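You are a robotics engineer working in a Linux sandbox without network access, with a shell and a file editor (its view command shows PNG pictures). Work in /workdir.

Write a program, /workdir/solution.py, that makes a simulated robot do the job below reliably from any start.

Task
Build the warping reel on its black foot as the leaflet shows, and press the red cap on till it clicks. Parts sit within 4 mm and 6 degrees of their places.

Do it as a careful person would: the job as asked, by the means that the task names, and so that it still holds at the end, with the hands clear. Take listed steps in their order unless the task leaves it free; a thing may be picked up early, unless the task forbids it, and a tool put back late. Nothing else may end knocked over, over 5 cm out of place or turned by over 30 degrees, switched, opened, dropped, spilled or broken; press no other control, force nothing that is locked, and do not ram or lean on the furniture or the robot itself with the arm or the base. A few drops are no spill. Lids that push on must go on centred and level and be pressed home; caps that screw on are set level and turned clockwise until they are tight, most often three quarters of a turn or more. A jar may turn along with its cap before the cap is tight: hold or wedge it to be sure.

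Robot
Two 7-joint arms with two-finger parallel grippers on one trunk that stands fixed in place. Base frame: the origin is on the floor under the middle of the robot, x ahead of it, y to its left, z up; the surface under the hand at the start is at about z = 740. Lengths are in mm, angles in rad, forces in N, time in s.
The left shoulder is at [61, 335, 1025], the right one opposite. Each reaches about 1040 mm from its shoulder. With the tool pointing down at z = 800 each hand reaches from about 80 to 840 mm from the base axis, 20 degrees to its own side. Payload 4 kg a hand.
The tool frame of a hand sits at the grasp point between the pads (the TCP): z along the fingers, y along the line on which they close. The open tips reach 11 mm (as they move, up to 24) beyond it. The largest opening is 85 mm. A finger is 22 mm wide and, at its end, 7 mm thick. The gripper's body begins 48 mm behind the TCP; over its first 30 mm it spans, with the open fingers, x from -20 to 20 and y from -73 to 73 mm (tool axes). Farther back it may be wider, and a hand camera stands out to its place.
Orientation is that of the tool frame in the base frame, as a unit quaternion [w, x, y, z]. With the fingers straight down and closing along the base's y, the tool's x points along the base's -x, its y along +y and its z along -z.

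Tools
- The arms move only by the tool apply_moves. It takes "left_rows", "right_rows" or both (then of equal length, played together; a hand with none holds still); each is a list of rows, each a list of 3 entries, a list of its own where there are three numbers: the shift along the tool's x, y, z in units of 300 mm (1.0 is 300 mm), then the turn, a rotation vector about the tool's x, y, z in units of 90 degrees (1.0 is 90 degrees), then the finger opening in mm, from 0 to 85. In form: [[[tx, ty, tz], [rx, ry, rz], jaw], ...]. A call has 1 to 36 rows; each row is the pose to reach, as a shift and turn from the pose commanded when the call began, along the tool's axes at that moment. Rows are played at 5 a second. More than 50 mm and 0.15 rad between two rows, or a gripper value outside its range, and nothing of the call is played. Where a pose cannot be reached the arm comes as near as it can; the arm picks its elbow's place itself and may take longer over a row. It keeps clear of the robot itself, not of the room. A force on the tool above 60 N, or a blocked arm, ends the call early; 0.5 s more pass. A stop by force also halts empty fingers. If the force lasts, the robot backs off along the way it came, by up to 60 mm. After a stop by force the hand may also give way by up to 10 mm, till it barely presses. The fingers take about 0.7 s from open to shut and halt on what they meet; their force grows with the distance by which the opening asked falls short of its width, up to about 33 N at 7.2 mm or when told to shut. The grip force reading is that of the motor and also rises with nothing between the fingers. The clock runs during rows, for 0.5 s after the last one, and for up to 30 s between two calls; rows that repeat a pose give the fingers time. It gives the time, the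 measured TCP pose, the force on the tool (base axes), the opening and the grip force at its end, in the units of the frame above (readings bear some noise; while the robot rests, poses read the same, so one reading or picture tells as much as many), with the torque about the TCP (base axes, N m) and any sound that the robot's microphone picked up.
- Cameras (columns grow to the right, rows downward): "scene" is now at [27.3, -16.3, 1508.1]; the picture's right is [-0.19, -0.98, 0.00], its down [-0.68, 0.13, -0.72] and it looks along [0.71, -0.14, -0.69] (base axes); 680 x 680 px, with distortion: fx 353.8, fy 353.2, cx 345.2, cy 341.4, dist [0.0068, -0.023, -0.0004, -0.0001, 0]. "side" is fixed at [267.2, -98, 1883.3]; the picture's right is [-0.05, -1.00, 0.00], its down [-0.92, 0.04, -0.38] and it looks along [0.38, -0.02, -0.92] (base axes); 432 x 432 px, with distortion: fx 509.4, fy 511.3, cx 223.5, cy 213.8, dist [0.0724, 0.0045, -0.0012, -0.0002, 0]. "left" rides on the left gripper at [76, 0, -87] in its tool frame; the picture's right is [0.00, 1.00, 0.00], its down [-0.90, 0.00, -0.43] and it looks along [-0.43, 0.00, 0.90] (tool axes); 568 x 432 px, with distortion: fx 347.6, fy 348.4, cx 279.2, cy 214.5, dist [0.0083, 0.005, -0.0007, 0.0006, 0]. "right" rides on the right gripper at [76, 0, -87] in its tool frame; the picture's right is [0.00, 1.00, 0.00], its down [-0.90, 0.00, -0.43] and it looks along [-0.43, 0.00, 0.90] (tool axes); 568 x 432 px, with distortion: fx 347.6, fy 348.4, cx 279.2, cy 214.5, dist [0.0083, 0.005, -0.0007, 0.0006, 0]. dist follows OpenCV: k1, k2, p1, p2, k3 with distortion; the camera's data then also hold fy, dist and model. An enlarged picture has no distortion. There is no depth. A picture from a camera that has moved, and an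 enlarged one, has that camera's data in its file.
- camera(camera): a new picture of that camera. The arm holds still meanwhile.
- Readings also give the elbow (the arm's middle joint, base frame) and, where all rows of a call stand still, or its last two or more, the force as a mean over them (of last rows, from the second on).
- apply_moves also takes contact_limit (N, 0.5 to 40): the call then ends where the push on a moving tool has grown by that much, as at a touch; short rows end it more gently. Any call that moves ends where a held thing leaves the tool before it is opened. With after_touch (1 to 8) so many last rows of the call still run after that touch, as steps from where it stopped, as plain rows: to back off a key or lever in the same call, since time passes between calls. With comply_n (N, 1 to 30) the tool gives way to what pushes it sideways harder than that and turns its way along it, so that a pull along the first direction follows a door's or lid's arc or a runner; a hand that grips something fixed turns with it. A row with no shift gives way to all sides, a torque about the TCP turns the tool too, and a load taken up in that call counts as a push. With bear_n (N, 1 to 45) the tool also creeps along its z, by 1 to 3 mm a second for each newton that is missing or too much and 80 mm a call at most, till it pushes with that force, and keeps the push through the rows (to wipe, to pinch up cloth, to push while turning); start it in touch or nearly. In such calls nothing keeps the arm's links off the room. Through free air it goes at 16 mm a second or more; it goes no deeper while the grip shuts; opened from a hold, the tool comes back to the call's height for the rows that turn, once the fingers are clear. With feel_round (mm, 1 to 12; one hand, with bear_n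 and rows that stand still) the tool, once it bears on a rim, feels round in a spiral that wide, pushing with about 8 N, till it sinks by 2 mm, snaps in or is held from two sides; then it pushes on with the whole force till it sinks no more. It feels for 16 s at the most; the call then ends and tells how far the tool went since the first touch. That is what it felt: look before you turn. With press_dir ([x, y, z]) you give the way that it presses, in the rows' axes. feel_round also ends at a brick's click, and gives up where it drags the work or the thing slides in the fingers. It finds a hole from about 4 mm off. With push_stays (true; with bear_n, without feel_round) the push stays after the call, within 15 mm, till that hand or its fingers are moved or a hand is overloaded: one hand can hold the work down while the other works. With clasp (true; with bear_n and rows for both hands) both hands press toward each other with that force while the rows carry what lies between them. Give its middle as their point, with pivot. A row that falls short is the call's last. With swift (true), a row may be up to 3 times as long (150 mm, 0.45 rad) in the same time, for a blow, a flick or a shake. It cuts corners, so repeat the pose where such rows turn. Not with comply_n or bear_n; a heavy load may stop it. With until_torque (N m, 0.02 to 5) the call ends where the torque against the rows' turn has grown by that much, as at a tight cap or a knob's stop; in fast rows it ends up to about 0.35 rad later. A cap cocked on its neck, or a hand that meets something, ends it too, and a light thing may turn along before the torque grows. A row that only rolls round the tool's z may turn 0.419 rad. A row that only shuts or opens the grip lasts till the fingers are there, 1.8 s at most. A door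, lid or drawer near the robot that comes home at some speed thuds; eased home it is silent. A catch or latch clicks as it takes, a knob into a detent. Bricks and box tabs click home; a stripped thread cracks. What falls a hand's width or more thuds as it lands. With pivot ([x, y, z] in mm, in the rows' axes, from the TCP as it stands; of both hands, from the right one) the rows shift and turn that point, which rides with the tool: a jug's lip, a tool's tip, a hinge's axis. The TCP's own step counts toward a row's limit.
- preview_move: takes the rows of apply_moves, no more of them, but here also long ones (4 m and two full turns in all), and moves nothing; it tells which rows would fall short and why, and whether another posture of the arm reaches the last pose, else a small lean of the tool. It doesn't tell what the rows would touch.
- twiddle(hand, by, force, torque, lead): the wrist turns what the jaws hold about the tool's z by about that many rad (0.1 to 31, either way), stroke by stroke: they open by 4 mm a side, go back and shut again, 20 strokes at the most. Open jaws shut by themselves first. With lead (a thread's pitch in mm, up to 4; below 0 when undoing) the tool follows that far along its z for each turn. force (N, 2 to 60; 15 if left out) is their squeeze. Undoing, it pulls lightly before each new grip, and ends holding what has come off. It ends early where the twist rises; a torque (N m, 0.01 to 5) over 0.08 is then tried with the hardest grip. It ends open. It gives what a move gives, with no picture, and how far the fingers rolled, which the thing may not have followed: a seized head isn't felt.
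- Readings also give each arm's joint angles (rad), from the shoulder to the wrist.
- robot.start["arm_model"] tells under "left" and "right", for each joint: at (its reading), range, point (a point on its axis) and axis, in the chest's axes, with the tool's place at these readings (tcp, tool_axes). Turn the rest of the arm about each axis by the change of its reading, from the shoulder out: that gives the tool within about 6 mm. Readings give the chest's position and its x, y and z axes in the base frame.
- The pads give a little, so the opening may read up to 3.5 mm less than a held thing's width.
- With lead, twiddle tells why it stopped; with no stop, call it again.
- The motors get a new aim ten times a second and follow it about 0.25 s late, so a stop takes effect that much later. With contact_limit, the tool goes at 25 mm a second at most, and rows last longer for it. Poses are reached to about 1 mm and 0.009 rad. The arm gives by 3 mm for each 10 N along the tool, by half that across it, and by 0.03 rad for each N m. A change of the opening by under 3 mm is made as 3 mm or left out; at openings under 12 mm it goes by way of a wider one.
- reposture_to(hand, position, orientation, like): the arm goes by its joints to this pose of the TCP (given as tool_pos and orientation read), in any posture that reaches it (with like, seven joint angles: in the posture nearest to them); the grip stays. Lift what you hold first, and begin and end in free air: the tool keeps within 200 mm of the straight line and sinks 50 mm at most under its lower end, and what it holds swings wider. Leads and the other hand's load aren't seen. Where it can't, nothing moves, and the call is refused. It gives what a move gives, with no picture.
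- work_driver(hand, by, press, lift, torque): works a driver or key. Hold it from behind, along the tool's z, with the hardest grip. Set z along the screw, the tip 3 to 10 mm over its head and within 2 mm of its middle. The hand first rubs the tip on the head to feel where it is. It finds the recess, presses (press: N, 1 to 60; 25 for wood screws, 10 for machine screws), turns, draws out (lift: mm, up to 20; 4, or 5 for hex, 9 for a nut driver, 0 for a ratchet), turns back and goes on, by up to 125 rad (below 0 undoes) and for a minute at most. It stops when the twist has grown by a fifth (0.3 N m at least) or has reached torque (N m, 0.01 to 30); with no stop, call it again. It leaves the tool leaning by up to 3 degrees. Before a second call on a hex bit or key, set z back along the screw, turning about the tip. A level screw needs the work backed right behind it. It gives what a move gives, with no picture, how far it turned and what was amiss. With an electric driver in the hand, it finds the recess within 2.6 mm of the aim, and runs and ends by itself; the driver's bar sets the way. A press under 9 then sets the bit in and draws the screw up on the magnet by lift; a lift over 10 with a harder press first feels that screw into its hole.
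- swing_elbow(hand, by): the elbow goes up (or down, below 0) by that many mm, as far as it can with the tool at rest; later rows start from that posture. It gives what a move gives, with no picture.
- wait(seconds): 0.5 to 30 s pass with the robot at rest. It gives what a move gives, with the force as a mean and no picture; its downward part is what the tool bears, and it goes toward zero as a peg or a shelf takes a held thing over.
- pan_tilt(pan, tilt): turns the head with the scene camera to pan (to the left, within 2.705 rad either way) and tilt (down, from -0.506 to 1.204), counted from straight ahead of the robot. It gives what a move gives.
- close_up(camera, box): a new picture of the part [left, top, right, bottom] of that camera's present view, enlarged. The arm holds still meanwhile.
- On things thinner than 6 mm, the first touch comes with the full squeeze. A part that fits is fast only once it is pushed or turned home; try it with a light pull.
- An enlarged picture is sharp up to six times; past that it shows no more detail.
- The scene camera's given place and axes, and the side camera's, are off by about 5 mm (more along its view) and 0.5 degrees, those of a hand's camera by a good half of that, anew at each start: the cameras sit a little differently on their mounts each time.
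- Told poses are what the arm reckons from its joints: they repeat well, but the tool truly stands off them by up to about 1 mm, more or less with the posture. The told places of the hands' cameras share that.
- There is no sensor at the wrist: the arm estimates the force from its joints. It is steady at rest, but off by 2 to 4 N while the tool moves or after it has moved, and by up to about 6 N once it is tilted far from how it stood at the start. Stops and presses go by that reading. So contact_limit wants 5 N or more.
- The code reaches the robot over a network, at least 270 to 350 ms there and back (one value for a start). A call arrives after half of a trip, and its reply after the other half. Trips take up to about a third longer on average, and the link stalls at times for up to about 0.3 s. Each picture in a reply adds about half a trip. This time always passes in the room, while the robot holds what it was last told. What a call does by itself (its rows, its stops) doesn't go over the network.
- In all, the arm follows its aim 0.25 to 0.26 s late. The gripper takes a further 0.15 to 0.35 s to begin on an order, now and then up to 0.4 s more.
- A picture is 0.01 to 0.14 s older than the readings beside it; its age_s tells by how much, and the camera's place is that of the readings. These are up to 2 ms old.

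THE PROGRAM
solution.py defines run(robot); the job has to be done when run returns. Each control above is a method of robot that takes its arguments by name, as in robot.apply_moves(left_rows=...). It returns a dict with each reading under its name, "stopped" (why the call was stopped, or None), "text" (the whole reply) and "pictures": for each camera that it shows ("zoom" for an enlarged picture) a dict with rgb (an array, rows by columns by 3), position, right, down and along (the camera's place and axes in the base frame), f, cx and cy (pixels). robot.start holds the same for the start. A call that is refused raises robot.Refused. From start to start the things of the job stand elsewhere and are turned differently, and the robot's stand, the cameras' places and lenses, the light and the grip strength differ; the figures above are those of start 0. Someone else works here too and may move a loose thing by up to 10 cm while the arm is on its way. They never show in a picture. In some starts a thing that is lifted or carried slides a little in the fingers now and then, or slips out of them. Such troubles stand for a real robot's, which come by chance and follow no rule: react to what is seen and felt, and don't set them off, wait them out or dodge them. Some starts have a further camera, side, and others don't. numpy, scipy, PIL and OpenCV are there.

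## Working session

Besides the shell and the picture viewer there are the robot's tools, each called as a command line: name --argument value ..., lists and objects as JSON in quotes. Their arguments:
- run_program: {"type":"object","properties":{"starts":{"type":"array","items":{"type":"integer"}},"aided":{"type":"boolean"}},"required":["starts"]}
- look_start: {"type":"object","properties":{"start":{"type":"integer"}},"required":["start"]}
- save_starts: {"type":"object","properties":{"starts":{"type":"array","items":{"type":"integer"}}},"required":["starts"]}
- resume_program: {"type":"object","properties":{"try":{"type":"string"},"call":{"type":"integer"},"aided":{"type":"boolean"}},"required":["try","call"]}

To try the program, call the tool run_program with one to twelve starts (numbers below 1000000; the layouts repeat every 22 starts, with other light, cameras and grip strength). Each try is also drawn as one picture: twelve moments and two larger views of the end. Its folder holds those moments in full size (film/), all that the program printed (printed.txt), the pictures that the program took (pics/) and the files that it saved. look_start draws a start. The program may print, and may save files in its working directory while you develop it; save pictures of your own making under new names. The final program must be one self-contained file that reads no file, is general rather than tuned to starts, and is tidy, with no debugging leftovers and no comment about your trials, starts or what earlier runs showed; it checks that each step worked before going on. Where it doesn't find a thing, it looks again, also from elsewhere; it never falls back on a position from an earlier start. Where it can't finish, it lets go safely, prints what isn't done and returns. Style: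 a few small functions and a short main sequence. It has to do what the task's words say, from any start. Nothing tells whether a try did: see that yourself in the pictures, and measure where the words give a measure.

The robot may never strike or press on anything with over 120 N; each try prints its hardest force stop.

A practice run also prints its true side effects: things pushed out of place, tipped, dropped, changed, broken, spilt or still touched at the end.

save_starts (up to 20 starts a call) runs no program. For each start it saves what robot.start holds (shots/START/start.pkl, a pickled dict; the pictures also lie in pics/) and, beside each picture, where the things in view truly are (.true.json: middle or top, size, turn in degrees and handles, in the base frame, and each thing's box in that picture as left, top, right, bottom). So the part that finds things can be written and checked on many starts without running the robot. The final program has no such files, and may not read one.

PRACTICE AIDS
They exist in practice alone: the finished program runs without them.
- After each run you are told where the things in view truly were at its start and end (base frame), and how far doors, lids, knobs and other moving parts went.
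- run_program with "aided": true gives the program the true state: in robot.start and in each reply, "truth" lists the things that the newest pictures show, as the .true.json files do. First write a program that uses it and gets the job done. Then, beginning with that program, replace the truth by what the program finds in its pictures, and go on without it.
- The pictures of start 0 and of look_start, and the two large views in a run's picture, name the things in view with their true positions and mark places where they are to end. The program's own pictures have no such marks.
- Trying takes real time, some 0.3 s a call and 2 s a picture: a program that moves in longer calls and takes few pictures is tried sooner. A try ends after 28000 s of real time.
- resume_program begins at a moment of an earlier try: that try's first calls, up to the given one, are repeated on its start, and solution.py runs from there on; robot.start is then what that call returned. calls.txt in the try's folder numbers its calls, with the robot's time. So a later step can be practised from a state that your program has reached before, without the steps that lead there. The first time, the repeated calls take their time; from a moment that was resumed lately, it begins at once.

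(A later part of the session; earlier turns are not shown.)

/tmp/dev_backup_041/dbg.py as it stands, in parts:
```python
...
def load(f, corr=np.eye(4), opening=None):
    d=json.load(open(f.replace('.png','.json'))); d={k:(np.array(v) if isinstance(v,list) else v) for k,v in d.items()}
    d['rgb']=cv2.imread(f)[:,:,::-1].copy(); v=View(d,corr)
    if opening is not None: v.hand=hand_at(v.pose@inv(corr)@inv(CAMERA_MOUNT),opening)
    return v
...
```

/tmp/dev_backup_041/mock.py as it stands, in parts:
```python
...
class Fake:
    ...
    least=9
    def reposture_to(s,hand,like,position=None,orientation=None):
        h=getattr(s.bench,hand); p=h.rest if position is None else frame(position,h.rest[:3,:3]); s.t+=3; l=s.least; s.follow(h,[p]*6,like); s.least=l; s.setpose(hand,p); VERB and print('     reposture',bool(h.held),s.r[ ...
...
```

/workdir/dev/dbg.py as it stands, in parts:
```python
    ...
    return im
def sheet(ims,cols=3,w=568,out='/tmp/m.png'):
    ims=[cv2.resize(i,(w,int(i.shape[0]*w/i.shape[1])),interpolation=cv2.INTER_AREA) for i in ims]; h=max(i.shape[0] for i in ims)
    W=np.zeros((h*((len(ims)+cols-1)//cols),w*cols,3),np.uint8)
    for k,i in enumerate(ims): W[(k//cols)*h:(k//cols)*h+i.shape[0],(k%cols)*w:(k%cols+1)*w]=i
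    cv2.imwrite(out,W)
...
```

run_program --starts '[20,21,274,275,276,277,278,279,280,281,282,283]'

```text
start 20: the program ran to its end; ended at 815 s after 309 calls; force stops 0; side effects: none; picture: runs/042_start20/film.png
truly, at the start (base frame, mm): reel foot middle [651.0, -25.0, 841.0], turned -75.0 degrees; cross arm middle [660.0, 206.0, 755.0], turned 0.0 degrees; cross arm middle [660.0, 262.0, 755.0], turned 0.0 degrees; cross arm middle [660.0, 318.0, 755.0], turned 0.0 degrees; cross arm middle [660.0, 374.0, 755.0], turned 0.0 degrees; reel stave middle [660.0, -230.0, 824.0], turned -90.0 degrees; reel stave middle [660.0, -290.0, 824.0], turned -90.0 degrees; reel stave middle [718.0, -230.0, 824.0], turned -90.0 degrees; reel stave middle [718.0, -290.0, 824.0], turned -90.0 degrees; white bearing ring middle [602.0, -192.0, 750.0], turned 163.0 degrees; red end cap middle [707.0, -350.0, 749.0], turned 111.0 degrees; arm board middle [660.0, 290.0, 743.0], turned -90.0 degrees; stave rack middle [650.0, -260.0, 752.0], turned -90.0 degrees
truly, at the end (base frame, mm): reel foot middle [651.0, -25.0, 841.0], turned -75.0 degrees; cross arm middle [652.0, -25.0, 783.0], turned -65.0 degrees; cross arm middle [651.0, -25.0, 783.0], turned 25.0 degrees; cross arm middle [651.0, -25.0, 921.0], turned -64.0 degrees; cross arm middle [651.0, -25.0, 921.0], turned 26.0 degrees; reel stave middle [701.0, -129.0, 852.0], turned -87.0 degrees; reel stave middle [755.0, 25.0, 852.0], turned -76.0 degrees; reel stave middle [602.0, 78.0, 852.0], turned -61.0 degrees; reel stave middle [547.0, -74.0, 852.0], turned -77.0 degrees; white bearing ring middle [651.0, -25.0, 770.0], turned -136.0 degrees; red end cap middle [469.0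, 201.0, 751.0], turned -79.0 degrees; blue towel middle [590.0, 566.0, 766.0], its own corners [[534.0, 480.0, 749.0], [567.0, 535.0, 741.0], [625.0, 650.0, 741.0], [530.0, 530.0, 754.0]], 16% lying open
the cap slipped out of the fingers
there is no cap that can be taken
there is no free way for the right hand
there is no free way for the right hand
there is no free way for the right hand
there is no free way for the right hand
there is no free way for the right hand
there is no free way for the right hand
there is no free way for the right hand
there is no free way for the right hand
there is no free way for the right hand
Not done: cap

start 21: the program ran to its end; ended at 761 s after 321 calls; force stops 0; side effects: none; picture: runs/042_start21/film.png
truly, at the start (base frame, mm): reel foot middle [586.0, -72.0, 841.0], turned 6.0 degrees; cross arm middle [603.0, 108.0, 755.0], turned -6.0 degrees; cross arm middle [610.0, 163.0, 755.0], turned -6.0 degrees; cross arm middle [616.0, 219.0, 755.0], turned -6.0 degrees; cross arm middle [622.0, 275.0, 755.0], turned -6.0 degrees; reel stave middle [616.0, -343.0, 824.0], turned -108.0 degrees; reel stave middle [598.0, -400.0, 824.0], turned -108.0 degrees; reel stave middle [671.0, -361.0, 824.0], turned -108.0 degrees; reel stave middle [653.0, -418.0, 824.0], turned -108.0 degrees; white bearing ring middle [540.0, -302.0, 750.0], turned 109.0 degrees; red end cap middle [693.0, -463.0, 751.0], turned -107.0 degrees; stave rack middle [597.0, -368.0, 752.0], turned -108.0 degrees; arm board middle [613.0, 191.0, 743.0], turned -96.0 degrees; warping reel leaflet middle [860.0, -100.0, 873.0], turned -90.0 degrees
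truly, at the end (base frame, mm): reel foot middle [586.0, -72.0, 841.0], turned 6.0 degrees; cross arm middle [586.0, -72.0, 783.0], turned -84.0 degrees; cross arm middle [586.0, -72.0, 783.0], turned 6.0 degrees; cross arm middle [586.0, -72.0, 921.0], turned -84.0 degrees; cross arm middle [586.0, -72.0, 921.0], turned 6.0 degrees; reel stave middle [599.0, -186.0, 852.0], turned -75.0 degrees; reel stave middle [700.0, -60.0, 852.0], turned -73.0 degrees; reel stave middle [574.0, 43.0, 852.0], turned -46.0 degrees; reel stave middle [472.0, -84.0, 852.0], turned -90.0 degrees; white bearing ring middle [587.0, -72.0, 770.0], turned 109.0 degrees; red end cap middle [586.0, -72.0, 941.0], turned -58.0 degrees; blue towel middle [540.0, 466.0, 766.0], its own corners [[484.0, 380.0, 749.0], [517.0, 435.0, 741.0], [575.0, 550.0, 741.0], [480.0, 430.0, 754.0]], 16% lying open; stave rack middle [597.0, -368.0, 752.0], turned -108.0 degrees

start 274: the program ran to its end; ended at 762 s after 307 calls; force stops 0; side effects: none; picture: runs/042_start274/film.png
truly, at the start (base frame, mm): 
truly, at the end (base frame, mm): reel foot middle [599.0, -145.0, 841.0], turned 160.0 degrees; cross arm middle [598.0, -146.0, 783.0], turned -82.0 degrees; cross arm middle [598.0, -145.0, 783.0], turned 7.0 degrees; cross arm middle [598.0, -145.0, 921.0], turned -82.0 degrees; cross arm middle [599.0, -145.0, 921.0], turned 7.0 degrees; reel stave middle [613.0, -260.0, 852.0], turned -74.0 degrees; reel stave middle [713.0, -130.0, 852.0], turned -47.0 degrees; reel stave middle [583.0, -31.0, 852.0], turned -48.0 degrees; reel stave middle [485.0, -160.0, 852.0], turned -26.0 degrees; white bearing ring middle [599.0, -145.0, 770.0], turned -65.0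 degrees; red end cap middle [599.0, -145.0, 941.0], turned -90.0 degrees; blue towel middle [540.0, 416.0, 766.0], its own corners [[484.0, 330.0, 749.0], [517.0, 385.0, 741.0], [575.0, 500.0, 741.0], [480.0, 380.0, 754.0]], 16% lying open; stave rack middle [622.0, -438.0, 752.0], turned -80.0 degrees
the stave doesn't sit right

start 275: the program ran to its end; ended at 708 s after 290 calls; force stops 0; side effects: none; picture: runs/042_start275/film.png
truly, at the start (base frame, mm): reel foot middle [661.0, 52.0, 841.0], turned 31.0 degrees; cross arm middle [653.0, 235.0, 755.0], turned 8.0 degrees; cross arm middle [710.0, 312.0, 755.0], turned 0.0 degrees; cross arm middle [710.0, 368.0, 755.0], turned 0.0 degrees; cross arm middle [710.0, 424.0, 755.0], turned 0.0 degrees; reel stave middle [710.0, -180.0, 824.0], turned -90.0 degrees; reel stave middle [710.0, -240.0, 824.0], turned -90.0 degrees; reel stave middle [768.0, -180.0, 824.0], turned -90.0 degrees; reel stave middle [768.0, -240.0, 824.0], turned -90.0 degrees; white bearing ring middle [588.0, -169.0, 749.0], turned -56.0 degrees; red end cap middle [666.0, -300.0, 752.0], turned -178.0 degrees; stave rack middle [700.0, -210.0, 752.0], turned -90.0 degrees; arm board middle [710.0, 340.0, 743.0], turned -90.0 degrees
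truly, at the end (base frame, mm): reel foot middle [661.0, 52.0, 841.0], turned 31.0 degrees; cross arm middle [662.0, 52.0, 783.0], turned -70.0 degrees; cross arm middle [662.0, 52.0, 783.0], turned 20.0 degrees; cross arm middle [662.0, 52.0, 921.0], turned -70.0 degrees; cross arm middle [662.0, 52.0, 921.0], turned 20.0 degrees; reel stave middle [702.0, -56.0, 852.0], turned -90.0 degrees; reel stave middle [770.0, 92.0, 852.0], turned -56.0 degrees; reel stave middle [621.0, 160.0, 852.0], turned -60.0 degrees; reel stave middle [554.0, 14.0, 852.0], turned -58.0 degrees; white bearing ring middle [662.0, 52.0, 770.0], turned -10.0 degrees; red end cap middle [661.0, 52.0, 941.0], turned -132.0 degrees; blue towel middle [640.0, 617.0, 766.0], its own corners [[584.0, 530.0, 749.0], [617.0, 585.0, 741.0], [675.0, 700.0, 741.0], [580.0, 580.0, 754.0]], 16% lying open
the cross arm doesn't go home

start 276: the program ran to its end; ended at 719 s after 300 calls; force stops 0; side effects: none; picture: runs/042_start276/film.png
truly, at the start (base frame, mm): reel foot middle [545.0, -25.0, 841.0], turned 126.0 degrees; cross arm middle [608.0, 156.0, 755.0], turned 1.0 degrees; cross arm middle [607.0, 212.0, 755.0], turned 1.0 degrees; cross arm middle [606.0, 268.0, 755.0], turned 1.0 degrees; cross arm middle [604.0, 324.0, 755.0], turned 1.0 degrees; reel stave middle [603.0, -282.0, 824.0], turned -88.0 degrees; reel stave middle [605.0, -342.0, 824.0], turned -88.0 degrees; reel stave middle [661.0, -279.0, 824.0], turned -88.0 degrees; reel stave middle [663.0, -339.0, 824.0], turned -88.0 degrees; white bearing ring middle [642.0, -400.0, 748.0], turned -129.0 degrees; red end cap middle [635.0, -214.0, 751.0], turned 163.0 degrees; arm board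 middle [606.0, 240.0, 743.0], turned -89.0 degrees; stave rack middle [594.0, -312.0, 752.0], turned -88.0 degrees; blue towel middle [540.0, 516.0, 766.0], its own corners [[484.0, 430.0, 749.0], [517.0, 485.0, 741.0], [575.0, 600.0, 741.0], [480.0, 480.0, 754.0]], 16% lying open; warping reel leaflet middle [855.0, -129.0, 873.0], turned -92.0 degrees
truly, at the end (base frame, mm): reel foot middle [545.0, -25.0, 841.0], turned 126.0 degrees; cross arm middle [545.0, -26.0, 783.0], turned -79.0 degrees; cross arm middle [545.0, -26.0, 783.0], turned 11.0 degrees; cross arm middle [545.0, -26.0, 921.0], turned -79.0 degrees; cross arm middle [545.0, -26.0, 921.0], turned 11.0 degrees; reel stave middle [566.0, -139.0, 852.0], turned -44.0 degrees; reel stave middle [658.0, -3.0, 852.0], turned -89.0 degrees; reel stave middle [523.0, 88.0, 852.0], turned -48.0 degrees; reel stave middle [432.0, -48.0, 852.0], turned -27.0 degrees; white bearing ring middle [545.0, -25.0, 770.0], turned 172.0 degrees; red end cap middle [545.0, -25.0, 941.0], turned 94.0 degrees; blue towel middle [540.0, 516.0, 766.0], its own corners [[484.0, 430.0, 749.0], [517.0, 485.0, 741.0], [575.0, 600.0, 741.0], [480.0, 480.0, 754.0]], 16% lying open; stave rack middle [594.0, -312.0, 752.0], turned -88.0 degrees

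start 277: the program ran to its end; ended at 716 s after 290 calls; force stops 0; side effects: none; picture: runs/042_start277/film.png
truly, at the start (base frame, mm): reel foot middle [635.0, -22.0, 841.0], turned 127.0 degrees; cross arm middle [664.0, 153.0, 755.0], turned 9.0 degrees; cross arm middle [655.0, 209.0, 755.0], turned 9.0 degrees; cross arm middle [646.0, 264.0, 755.0], turned 9.0 degrees; cross arm middle [636.0, 319.0, 755.0], turned 9.0 degrees; reel stave middle [660.0, -280.0, 824.0], turned -90.0 degrees; reel stave middle [660.0, -340.0, 824.0], turned -90.0 degrees; reel stave middle [718.0, -280.0, 824.0], turned -90.0 degrees; reel stave middle [718.0, -340.0, 824.0], turned -90.0 degrees; white bearing ring middle [645.0, -402.0, 748.0], turned -62.0 degrees; red end cap middle [533.0, -307.0, 749.0], turned 87.0 degrees; arm board middle [650.0, 236.0, 743.0], turned -81.0 degrees
truly, at the end (base frame, mm): reel foot middle [635.0, -22.0, 841.0], turned 127.0 degrees; cross arm middle [635.0, -22.0, 783.0], turned -76.0 degrees; cross arm middle [635.0, -23.0, 783.0], turned 14.0 degrees; cross arm middle [636.0, -22.0, 921.0], turned -75.0 degrees; cross arm middle [636.0, -22.0, 921.0], turned 14.0 degrees; reel stave middle [664.0, -134.0, 852.0], turned -42.0 degrees; reel stave middle [747.0, 6.0, 852.0], turned -61.0 degrees; reel stave middle [607.0, 89.0, 852.0], turned -52.0 degrees; reel stave middle [524.0, -51.0, 852.0], turned -44.0 degrees; white bearing ring middle [636.0, -22.0, 770.0], turned -83.0 degrees; red end cap middle [635.0, -22.0, 941.0], turned 132.0 degrees; blue towel middle [590.0, 516.0, 766.0], its own corners [[534.0, 430.0, 749.0], [567.0, 485.0, 741.0], [625.0, 600.0, 741.0], [530.0, 480.0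, 754.0]], 16% lying open

start 278: the program ran to its end; ended at 669 s after 282 calls; force stops 0; side effects: none; picture: runs/042_start278/film.png
truly, at the start (base frame, mm): reel foot middle [692.0, -118.0, 841.0], turned -45.0 degrees; cross arm middle [714.0, 106.0, 755.0], turned 0.0 degrees; cross arm middle [714.0, 162.0, 755.0], turned 0.0 degrees; cross arm middle [713.0, 218.0, 755.0], turned 0.0 degrees; cross arm middle [713.0, 274.0, 755.0], turned 0.0 degrees; reel stave middle [710.0, -330.0, 824.0], turned -90.0 degrees; reel stave middle [710.0, -390.0, 824.0], turned -90.0 degrees; reel stave middle [768.0, -330.0, 824.0], turned -90.0 degrees; reel stave middle [768.0, -390.0, 824.0], turned -90.0 degrees; white bearing ring middle [711.0, -451.0, 748.0], turned -21.0 degrees; red end cap middle [817.0, -364.0, 749.0], turned -86.0 degrees; arm board middle [714.0, 190.0, 743.0], turned -90.0 degrees
truly, at the end (base frame, mm): reel foot middle [692.0, -118.0, 841.0], turned -45.0 degrees; cross arm middle [691.0, -118.0, 783.0], turned -80.0 degrees; cross arm middle [691.0, -118.0, 783.0], turned 10.0 degrees; cross arm middle [691.0, -118.0, 921.0], turned -80.0 degrees; cross arm middle [692.0, -118.0, 921.0], turned 10.0 degrees; reel stave middle [711.0, -232.0, 852.0], turned -68.0 degrees; reel stave middle [805.0, -98.0, 852.0], turned -60.0 degrees; reel stave middle [671.0, -5.0, 852.0], turned -83.0 degrees; reel stave middle [578.0, -138.0, 852.0], turned -74.0 degrees; white bearing ring middle [692.0, -118.0, 770.0], turned -51.0 degrees; red end cap middle [692.0, -118.0, 941.0], turned -71.0 degrees; blue towel middle [640.0, 467.0, 766.0], its own corners [[584.0, 380.0, 749.0], [617.0, 435.0, 741.0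], [675.0, 550.0, 741.0], [580.0, 430.0, 754.0]], 16% lying open

start 279: the program ran to its end; ended at 735 s after 305 calls; force stops 0; side effects: none; picture: runs/042_start279/film.png
truly, at the start (base frame, mm): 
truly, at the end (base frame, mm): reel foot middle [669.0, -6.0, 841.0], turned 73.0 degrees; cross arm middle [669.0, -7.0, 783.0], turned -64.0 degrees; cross arm middle [669.0, -7.0, 783.0], turned 25.0 degrees; cross arm middle [669.0, -6.0, 921.0], turned -64.0 degrees; cross arm middle [669.0, -6.0, 921.0], turned 25.0 degrees; reel stave middle [618.0, 96.0, 852.0], turned -51.0 degrees; reel stave middle [565.0, -56.0, 852.0], turned -59.0 degrees; reel stave middle [719.0, -109.0, 852.0], turned -105.0 degrees; reel stave middle [773.0, 43.0, 852.0], turned -60.0 degrees; white bearing ring middle [669.0, -6.0, 770.0], turned -143.0 degrees; red end cap middle [669.0, -6.0, 941.0], turned 77.0 degrees; blue towel middle [590.0, 566.0, 766.0], its own corners [[534.0, 480.0, 749.0], [567.0, 535.0, 741.0], [625.0, 650.0, 741.0], [530.0, 530.0, 754.0]], 16% lying open
the cross arm slipped out of the fingers

start 280: the program ran to its end; ended at 720 s after 309 calls; force stops 0; side effects: none; picture: runs/042_start280/film.png
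truly, at the start (base frame, mm): reel foot middle [581.0, -207.0, 841.0], turned -2.0 degrees; cross arm middle [610.0, 56.0, 755.0], turned 0.0 degrees; cross arm middle [610.0, 112.0, 755.0], turned 0.0 degrees; cross arm middle [610.0, 168.0, 755.0], turned 0.0 degrees; cross arm middle [610.0, 224.0, 755.0], turned 0.0 degrees; reel stave middle [625.0, -423.0, 824.0], turned -100.0 degrees; reel stave middle [614.0, -482.0, 824.0], turned -100.0 degrees; reel stave middle [682.0, -434.0, 824.0], turned -100.0 degrees; reel stave middle [671.0, -493.0, 824.0], turned -100.0 degrees; white bearing ring middle [547.0, -402.0, 750.0], turned -100.0 degrees; red end cap middle [488.0, -502.0, 753.0], turned -129.0 degrees; arm board middle [610.0, 140.0, 743.0], turned -90.0 degrees; stave rack middle [610.0, -451.0, 752.0], turned -100.0 degrees
truly, at the end (base frame, mm): reel foot middle [581.0, -207.0, 841.0], turned -2.0 degrees; cross arm middle [581.0, -207.0, 783.0], turned -75.0 degrees; cross arm middle [581.0, -207.0, 783.0], turned 15.0 degrees; cross arm middle [581.0, -208.0, 921.0], turned -75.0 degrees; cross arm middle [581.0, -207.0, 921.0], turned 15.0 degrees; reel stave middle [612.0, -318.0, 852.0], turned -35.0 degrees; reel stave middle [692.0, -177.0, 852.0], turned -93.0 degrees; reel stave middle [551.0, -97.0, 852.0], turned -43.0 degrees; reel stave middle [470.0, -237.0, 852.0], turned -96.0 degrees; white bearing ring middle [581.0, -207.0, 770.0], turned -85.0 degrees; red end cap middle [581.0, -207.0, 941.0], turned 19.0 degrees; blue towel middle [540.0, 416.0, 766.0], its own corners [[484.0, 330.0, 749.0], [517.0, 385.0, 741.0], [575.0, 500.0, 741.0], [480.0, 380.0, 754.0]], 16% lying open; stave rack middle [610.0, -451.0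, 752.0], turned -100.0 degrees
the cross arm doesn't go home

start 281: the program ran to its end; ended at 843 s after 325 calls; force stops 0; side effects: none; picture: runs/042_start281/film.png
truly, at the start (base frame, mm): reel foot middle [683.0, -86.0, 841.0], turned 84.0 degrees; cross arm middle [593.0, 95.0, 755.0], turned -3.0 degrees; cross arm middle [645.0, 144.0, 755.0], turned 1.0 degrees; cross arm middle [601.0, 193.0, 755.0], turned -1.0 degrees; cross arm middle [643.0, 256.0, 755.0], turned 1.0 degrees; reel stave middle [641.0, -356.0, 824.0], turned -93.0 degrees; reel stave middle [638.0, -416.0, 824.0], turned -93.0 degrees; reel stave middle [699.0, -359.0, 824.0], turned -93.0 degrees; reel stave middle [696.0, -419.0, 824.0], turned -93.0 degrees; white bearing ring middle [545.0, -346.0, 750.0], turned -18.0 degrees; red end cap middle [656.0, -267.0, 749.0], turned -151.0 degrees; arm board middle [645.0, 172.0, 743.0], turned -89.0 degrees; blue towel middle [590.0, 466.0, 766.0], its own corners [[534.0, 380.0, 749.0], [567.0, 435.0, 741.0], [625.0, 550.0, 741.0], [530.0, 430.0, 754.0]], 16% lying open
truly, at the end (base frame, mm): reel foot middle [683.0, -86.0, 841.0], turned 84.0 degrees; cross arm middle [683.0, -87.0, 783.0], turned -60.0 degrees; cross arm middle [683.0, -87.0, 783.0], turned 31.0 degrees; cross arm middle [683.0, -86.0, 921.0], turned -60.0 degrees; cross arm middle [683.0, -86.0, 921.0], turned 30.0 degrees; reel stave middle [741.0, -187.0, 852.0], turned -74.0 degrees; reel stave middle [782.0, -28.0, 852.0], turned -94.0 degrees; reel stave middle [626.0, 13.0, 852.0], turned -88.0 degrees; reel stave middle [584.0, -145.0, 852.0], turned -72.0 degrees; white bearing ring middle [684.0, -86.0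, 770.0], turned -49.0 degrees; red end cap middle [683.0, -86.0, 941.0], turned -135.0 degrees; blue towel middle [590.0, 466.0, 766.0], its own corners [[534.0, 380.0, 749.0], [567.0, 435.0, 741.0], [625.0, 550.0, 741.0], [530.0, 430.0, 754.0]], 16% lying open; stave rack middle [630.0, -385.0, 752.0], turned -93.0 degrees
the cross arm slipped out of the fingers
the cross arm slipped out of the fingers

start 282: the program ran to its end; ended at 728 s after 304 calls; force stops 0; side effects: none; picture: runs/042_start282/film.png
truly, at the start (base frame, mm): 
truly, at the end (base frame, mm): reel foot middle [556.0, -71.0, 841.0], turned 73.0 degrees; cross arm middle [556.0, -71.0, 783.0], turned -59.0 degrees; cross arm middle [556.0, -71.0, 783.0], turned 30.0 degrees; cross arm middle [556.0, -71.0, 921.0], turned -60.0 degrees; cross arm middle [556.0, -71.0, 921.0], turned 30.0 degrees; reel stave middle [615.0, -170.0, 852.0], turned -71.0 degrees; reel stave middle [655.0, -14.0, 852.0], turned -70.0 degrees; reel stave middle [498.0, 28.0, 852.0], turned -61.0 degrees; reel stave middle [456.0, -128.0, 852.0], turned -45.0 degrees; white bearing ring middle [556.0, -71.0, 770.0], turned 108.0 degrees; red end cap middle [556.0, -71.0, 941.0], turned 37.0 degrees; blue towel middle [540.0, 516.0, 766.0], its own corners [[484.0, 430.0, 749.0], [517.0, 485.0, 741.0], [575.0, 600.0, 741.0], [480.0, 480.0, 754.0]], 16% lying open; stave rack middle [613.0, -303.0, 752.0], turned -98.0 degrees

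start 283: the program ran to its end; ended at 654 s after 289 calls; force stops 0; side effects: none; picture: runs/042_start283/film.png
truly, at the start (base frame, mm): reel foot middle [686.0, -41.0, 841.0], turned -19.0 degrees; cross arm middle [646.0, 187.0, 755.0], turned -163.0 degrees; cross arm middle [670.0, 259.0, 755.0], turned 4.0 degrees; cross arm middle [667.0, 315.0, 755.0], turned 4.0 degrees; cross arm middle [663.0, 371.0, 755.0], turned 4.0 degrees; reel stave middle [681.0, -248.0, 824.0], turned -87.0 degrees; reel stave middle [684.0, -308.0, 824.0], turned -87.0 degrees; reel stave middle [739.0, -246.0, 824.0], turned -87.0 degrees; reel stave middle [742.0, -306.0, 824.0], turned -87.0 degrees; white bearing ring middle [601.0, -244.0, 750.0], turned -87.0 degrees; red end cap middle [764.0, -174.0, 749.0], turned -172.0 degrees; stave rack middle [673.0, -279.0, 752.0], turned -87.0 degrees; arm board middle [669.0, 287.0, 743.0], turned -86.0 degrees
truly, at the end (base frame, mm): reel foot middle [686.0, -41.0, 841.0], turned -19.0 degrees; cross arm middle [686.0, -41.0, 783.0], turned 126.0 degrees; cross arm middle [686.0, -41.0, 783.0], turned 36.0 degrees; cross arm middle [686.0, -42.0, 921.0], turned -53.0 degrees; cross arm middle [686.0, -41.0, 921.0], turned 36.0 degrees; reel stave middle [754.0, -134.0, 852.0], turned -86.0 degrees; reel stave middle [779.0, 26.0, 852.0], turned -64.0 degrees; reel stave middle [618.0, 51.0, 852.0], turned -68.0 degrees; reel stave middle [594.0, -109.0, 852.0], turned -59.0 degrees; white bearing ring middle [687.0, -41.0, 770.0], turned -27.0 degrees; red end cap middle [686.0, -41.0, 941.0], turned 128.0 degrees; blue towel middle [590.0, 566.0, 766.0], its own corners [[534.0,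 480.0, 749.0], [567.0, 535.0, 741.0], [625.0, 650.0, 741.0], [530.0, 530.0, 754.0]], 16% lying open
```

View /workdir/runs/042_start20/film.png

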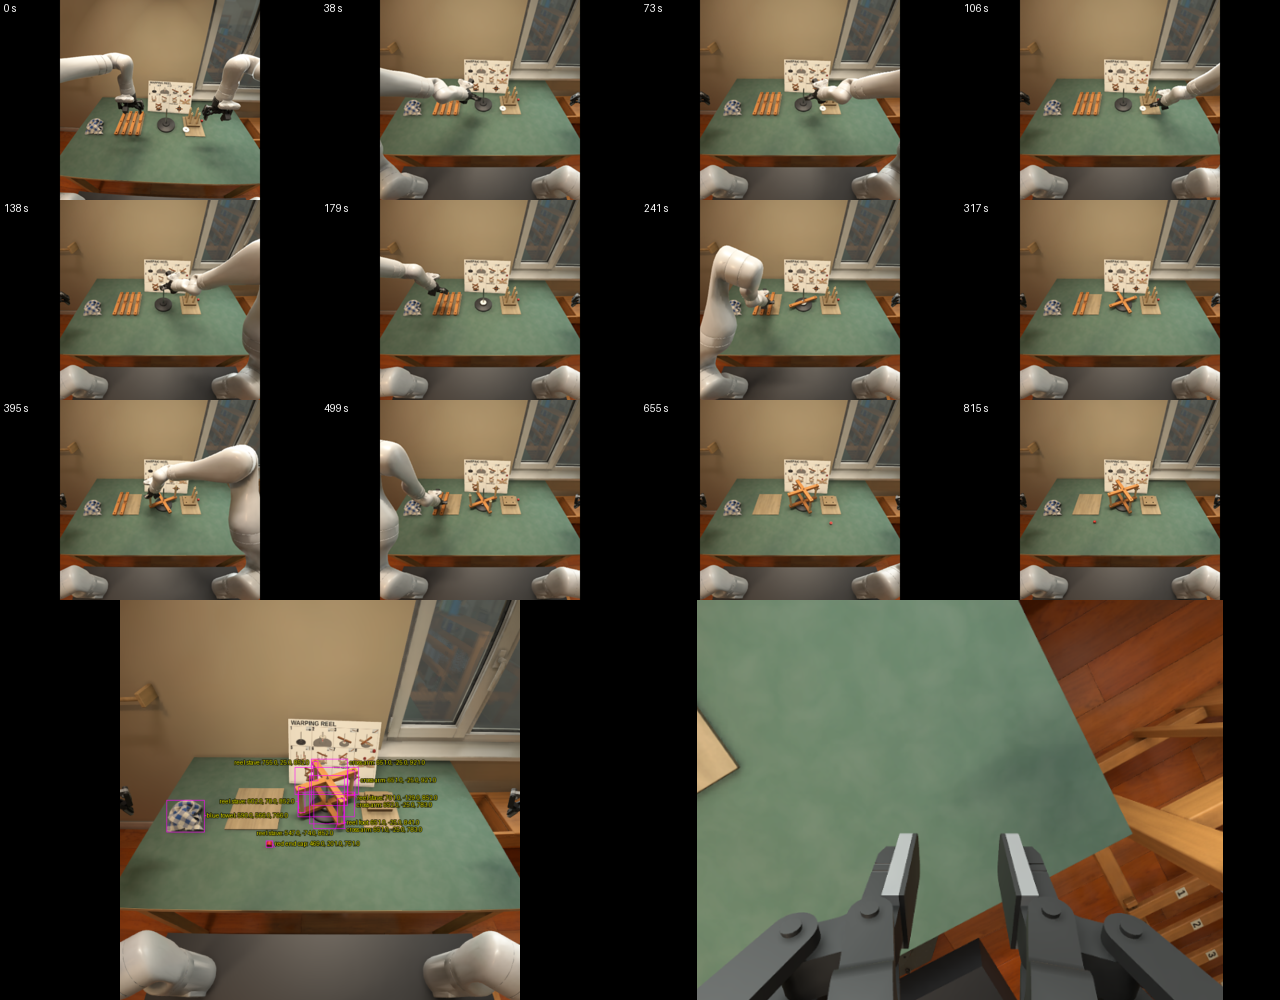

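```bash
cd /workdir; tail -48 runs/042_start20/calls.txt | tr '\n' ';'; ls runs/042_start20/pics/*.png | tail -22 | xargs -n1 basename | tr '\n' ' '
```

```text
262 638.4 s apply_moves;263 640.5 s apply_moves;264 642.5 s apply_moves;265 644.4 s apply_moves;266 649.9 s apply_moves;267 655.3 s apply_moves;268 658.8 s reposture_to;269 659.2 s close_up;270 665.8 s apply_moves;271 666.1 s close_up;272 668.4 s apply_moves;273 668.7 s close_up;274 674.3 s apply_moves;275 674.6 s close_up;276 681.9 s apply_moves;277 682.3 s close_up;278 684.5 s apply_moves;279 684.9 s close_up;280 721.5 s apply_moves;281 721.9 s close_up;282 728.1 s apply_moves;283 728.5 s close_up;284 730.7 s apply_moves;285 731.1 s close_up;286 737.0 s apply_moves;287 737.4 s close_up;288 745.5 s apply_moves;289 745.8 s close_up;290 748.1 s apply_moves;291 748.4 s close_up;292 761.3 s apply_moves;293 761.7 s close_up;294 763.0 s apply_moves;295 765.0 s apply_moves;296 767.1 s apply_moves;297 769.1 s apply_moves;298 771.0 s apply_moves;299 779.6 s apply_moves;300 786.8 s apply_moves;301 787.1 s close_up;302 788.5 s apply_moves;303 793.0 s apply_moves;304 794.9 s apply_moves;305 796.6 s apply_moves;306 799.7 s apply_moves;307 808.0 s apply_moves;308 809.0 s apply_moves;309 814.8 s reposture_to;266_left.png 274_left.png 275_zoom.png 289_left.png 292_zoom.png 295_zoom.png 297_zoom.png 299_zoom.png 311_zoom.png 313_zoom.png 315_zoom.png 317_zoom.png 319_zoom.png 321_zoom.png 324_zoom.png 326_zoom.png 328_zoom.png 330_zoom.png 332_zoom.png 334_zoom.png 337_zoom.png 345_zoom.png 
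```

```bash
cd /workdir; python3 - <<'E'
import cv2,numpy as np,json,glob,os
d='runs/042_start20/pics/'
fs=sorted(glob.glob(d+'*.png'))[-20:]
ims=[]
for f in fs:
    im=cv2.imread(f); s=min(380/im.shape[1],290/im.shape[0]); im=cv2.resize(im,None,fx=s,fy=s)
    j=json.load(open(f[:-3]+'json')); 
    c=np.zeros((295,385,3),np.uint8); c[:im.shape[0],:im.shape[1]]=im; cv2.putText(c,os.path.basename(f)[:3]+' '+str(np.round(j['position']).astype(int).tolist()),(5,20),0,0.6,(0,255,255),2); ims.append(c)
cv2.imwrite('/tmp/m.png',np.vstack([np.hstack(ims[i:i+5]) for i in (0,5,10,15)]))
E
cat dev/mockall.sh; cat dev/mock.py | head -120; cat dev/env.py
```

```text
cd /workdir; export OMP_NUM_THREADS=1 OPENBLAS_NUM_THREADS=1; (python3 dev/mock.py 0 1 2 3 4 5 7 8 -v > /tmp/mock1.txt 2>&1 &  python3 dev/mock.py 9 11 12 13 14 16 17 19 -v > /tmp/mock2.txt 2>&1; wait); cat /tmp/mock[12].txt | grep -v "take \|put " | awk '/reposture/ {printf "R "; next} /least/ && !/calib/ {printf "%s ", $NF; next} /calib/ {printf "%s | ", $3; next} /^start/ {printf "%s: ", $2; next} {print}'
# kinematic dry run of the planner on saved layouts (no pictures, perception replaced by the truth)
exec(open('/workdir/dev/env.py').read())
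import time,sys
class Fake:
    class Refused(Exception): pass
    def __init__(s,start): s.start=start; s.r={k:v for k,v in start.items() if k!='pictures'}; s.t=0; s.rows=0; s.bench=None
    def setpose(s,n,p):
        x,y,z,w=Rotation.from_matrix(p[:3,:3]).as_quat(); s.r[n+'_tool_pos']=list(p[:3,3]); s.r[n+'_orientation']=[w,x,y,z]
    def apply_moves(s,**k):
        for h in s.bench.hands:
            rows=k.get(h.name+'_rows')
            if rows:
                assert len(rows)<=36
                P=[h.aim]+[h.aim@frame(np.array(r[0])*300,turn(*np.array(r[1])*90)[:3,:3]) for r in rows]
                for a,b in zip(P,P[1:]):
                    w=inv(a)@b; assert norm(w[:3,3])<=50 and norm(turn_of(w))<=8.59,(norm(w[:3,3]),norm(turn_of(w)))
                s.follow(h,P); s.setpose(h.name,P[-1]); s.t+=len(rows)/5+0.85
                j=rows[-1][2]; s.r[h.name+'_gripper_width']=j if j>0 else s.w
        s.r['text']='snap' if 'bear_n' in k else ''; s.r['stopped']=None
        return dict(s.r)
    def follow(s,h,P,q=None):
        q=np.array(h.joints if q is None else q); L=h.linkage
        for a,b in zip(P,P[1:]):
            for pose in [between(a,b,k/3) for k in (1,2,3,3)]:
                tool,points,J=L.place(q); miss=np.r_[(pose-tool)[:3,3]/300,np.radians(turn_of(pose@inv(tool)))]
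                q+=J@np.linalg.solve(J.T@J+0.001*np.eye(6),miss)
            s.least=min(s.least,L.leeway(q,[b],0)[0])
        s.r[h.name+'_joint angles']=q.round(3).tolist()
    least=9
    def reposture_to(s,hand,like,position=None,orientation=None):
        h=getattr(s.bench,hand); p=h.rest if position is None else frame(position,h.rest[:3,:3]); s.t+=3; l=s.least; s.follow(h,[p]*6,like); s.least=l; s.setpose(hand,p); VERB and print('     reposture',bool(h.held),s.r[hand+'_joint angles']); return dict(s.r)
    def swing_elbow(s,**k): return dict(s.r)
def layout(n):
    T={}
    for f in sorted(glob.glob(f'/workdir/shots/{n}/pics/*.true.json')):
        for t in json.load(open(f))['things']: T[t['name']+str(np.round(t['centre']))]=t
    return list(T.values())
def make(n):
    st=pickle.load(open(f'/workdir/shots/{n}/start.pkl','rb')); r=Fake(st); b=Bench(r); r.bench=b; L=layout(n)
    if not L: return None
    v=View(st['pictures']['scene']); b.overview=v; b.table=table_outline(v); foot=find_foot(v); b.leaflet=find_leaflet(v.keep_to(b.table),foot)
    for t in L:
        c=t['centre']; nm=t['name']
        if nm=='reel foot': b.foot=Thing(FOOT,shift(*c[:2],740))
        if nm=='stave rack': b.rack=Thing(RACK,shift(*c[:2],740)@turn(z=t['yaw']+90))
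        sh={'cross arm':ARM,'reel stave':STAVE,'white bearing ring':RING,'red end cap':CAP}.get(nm)
        if sh: b.loose.append(Thing(sh,frame(c)@turn(z=t['yaw'])@turn(x=t['tilt'])))
    if b.foot is None: b.foot=foot
    sv=[t for t in L if t['name']=='reel stave']
    if b.rack is None and len(sv)==4: b.rack=Thing(RACK,shift(*np.mean([t['centre'] for t in sv],0)[:2],740)@turn(z=wrapped(sv[0]['yaw']+90,90))@shift(-39))
    move_all([b.leaflet],frame(b.foot.at-foot.at))
    for h in b.hands: r.setpose(h.name,h.rest); r.reposture_to(h.name,[-0.6,0.1,0,1.9,0,0.9,0.1]); h.readings.update(r.r); h.aim=h.rest
    board=[t for t in b.loose if t.shape is ARM]; c=np.mean([t.at for t in board],0)
    b.board=Thing(Shape([box((-120,120),(-110,110),(0,6))]),shift(*c[:2],740))
    return r,b
Hand.view=lambda s,p=None:type('V',(),{'keep_to':lambda s,t:s})()
refit=lambda *a:True
measure_held=lambda *a:None
Bench.follow_foot=Bench.follow_arms=lambda *a:None
Bench.check_staves=lambda b:[h.park(b.things()) for h in b.hands]
Bench.survey=lambda b:[h.park(b.things()) for h in b.hands]
Bench.is_bare=lambda b,t:t.clearance(b.things()+[b.board])>=30
def _scan(b,views,shape,sure=False):
    new=[Thing(t.shape,t.pose) for t in b.loose if t.shape is shape]
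    for t in new: t.sure=True
    b.loose=[t for t in b.loose if t.shape is not shape]+new
Bench.scan=_scan
Bench.check_seat=lambda b,v,sure,seat:b.built.append(Thing(b.next_shape(),seat)) or []
_take=take
def _tool(p): return f"{np.round(p[:3,3]).tolist()} head {wrapped(bearing(p[:3,1])+90):.0f} tilt {tilt_of(p):.0f}"
def take(b,h,t,tool):
    b.robot.w=width_across(t.shape,tool); VERB and print('  take',desc(t),h.name,_tool(t.pose@tool)); _take(b,h,t,tool)
_lg=let_go
def let_go(h): VERB and print('     put',desc(h.held),_tool(h.pose)); _lg(h)
VERB=True
if __name__=='__main__':
    VERB='-v' in sys.argv
    for n in [int(a) for a in sys.argv[1:] if a.isdigit()]:
        m=make(n)
        if not m: continue
        r,b=m; t0=time.process_time(); print('start',n,'foot',b.foot.at[:2],[sum(t.shape is s for t in b.loose) for s in (ARM,STAVE,RING,CAP)],b.rack is not None)
        if not b.rack: continue
        going=True
        for h in b.hands:
            b.bring_in(h)
            for swing, tilt, distance in ((0, 45, 300), (45, 58, 230), (0, 28, 290), (-45, 58, 230)):
                for pose in h.viewpoints(b.foot.at + 80 * UP, b.things(), (distance, distance + 40), swing, tilts=(tilt, tilt + 10)): h.travel(pose,b.things())
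        print('     calib least',round(r.least,2),round(r.t)); r.least=9
        while going and len(b.built)<10:
            t1=time.process_time(); going=persist(r,partial(add_part,b),2); VERB and print('     cpu',round(time.process_time()-t1,1),'least',round(r.least,2)); r.least=9
        for h in b.hands: persist(r,partial(stand_back,b,h),3)
        print('   built',len(b.built),'yaw',b.parts(ARM) and round(bearing(b.parts(ARM)[0].pose[:3,0])),'robot s',round(r.t),'cpu',round(time.process_time()-t0),flush=True)
import glob
for _f in sorted(glob.glob('/workdir/dev/p[0-9]_*.py'))+['/workdir/dev/dbg.py']: exec(compile(open(_f).read(),_f,'exec'))
```

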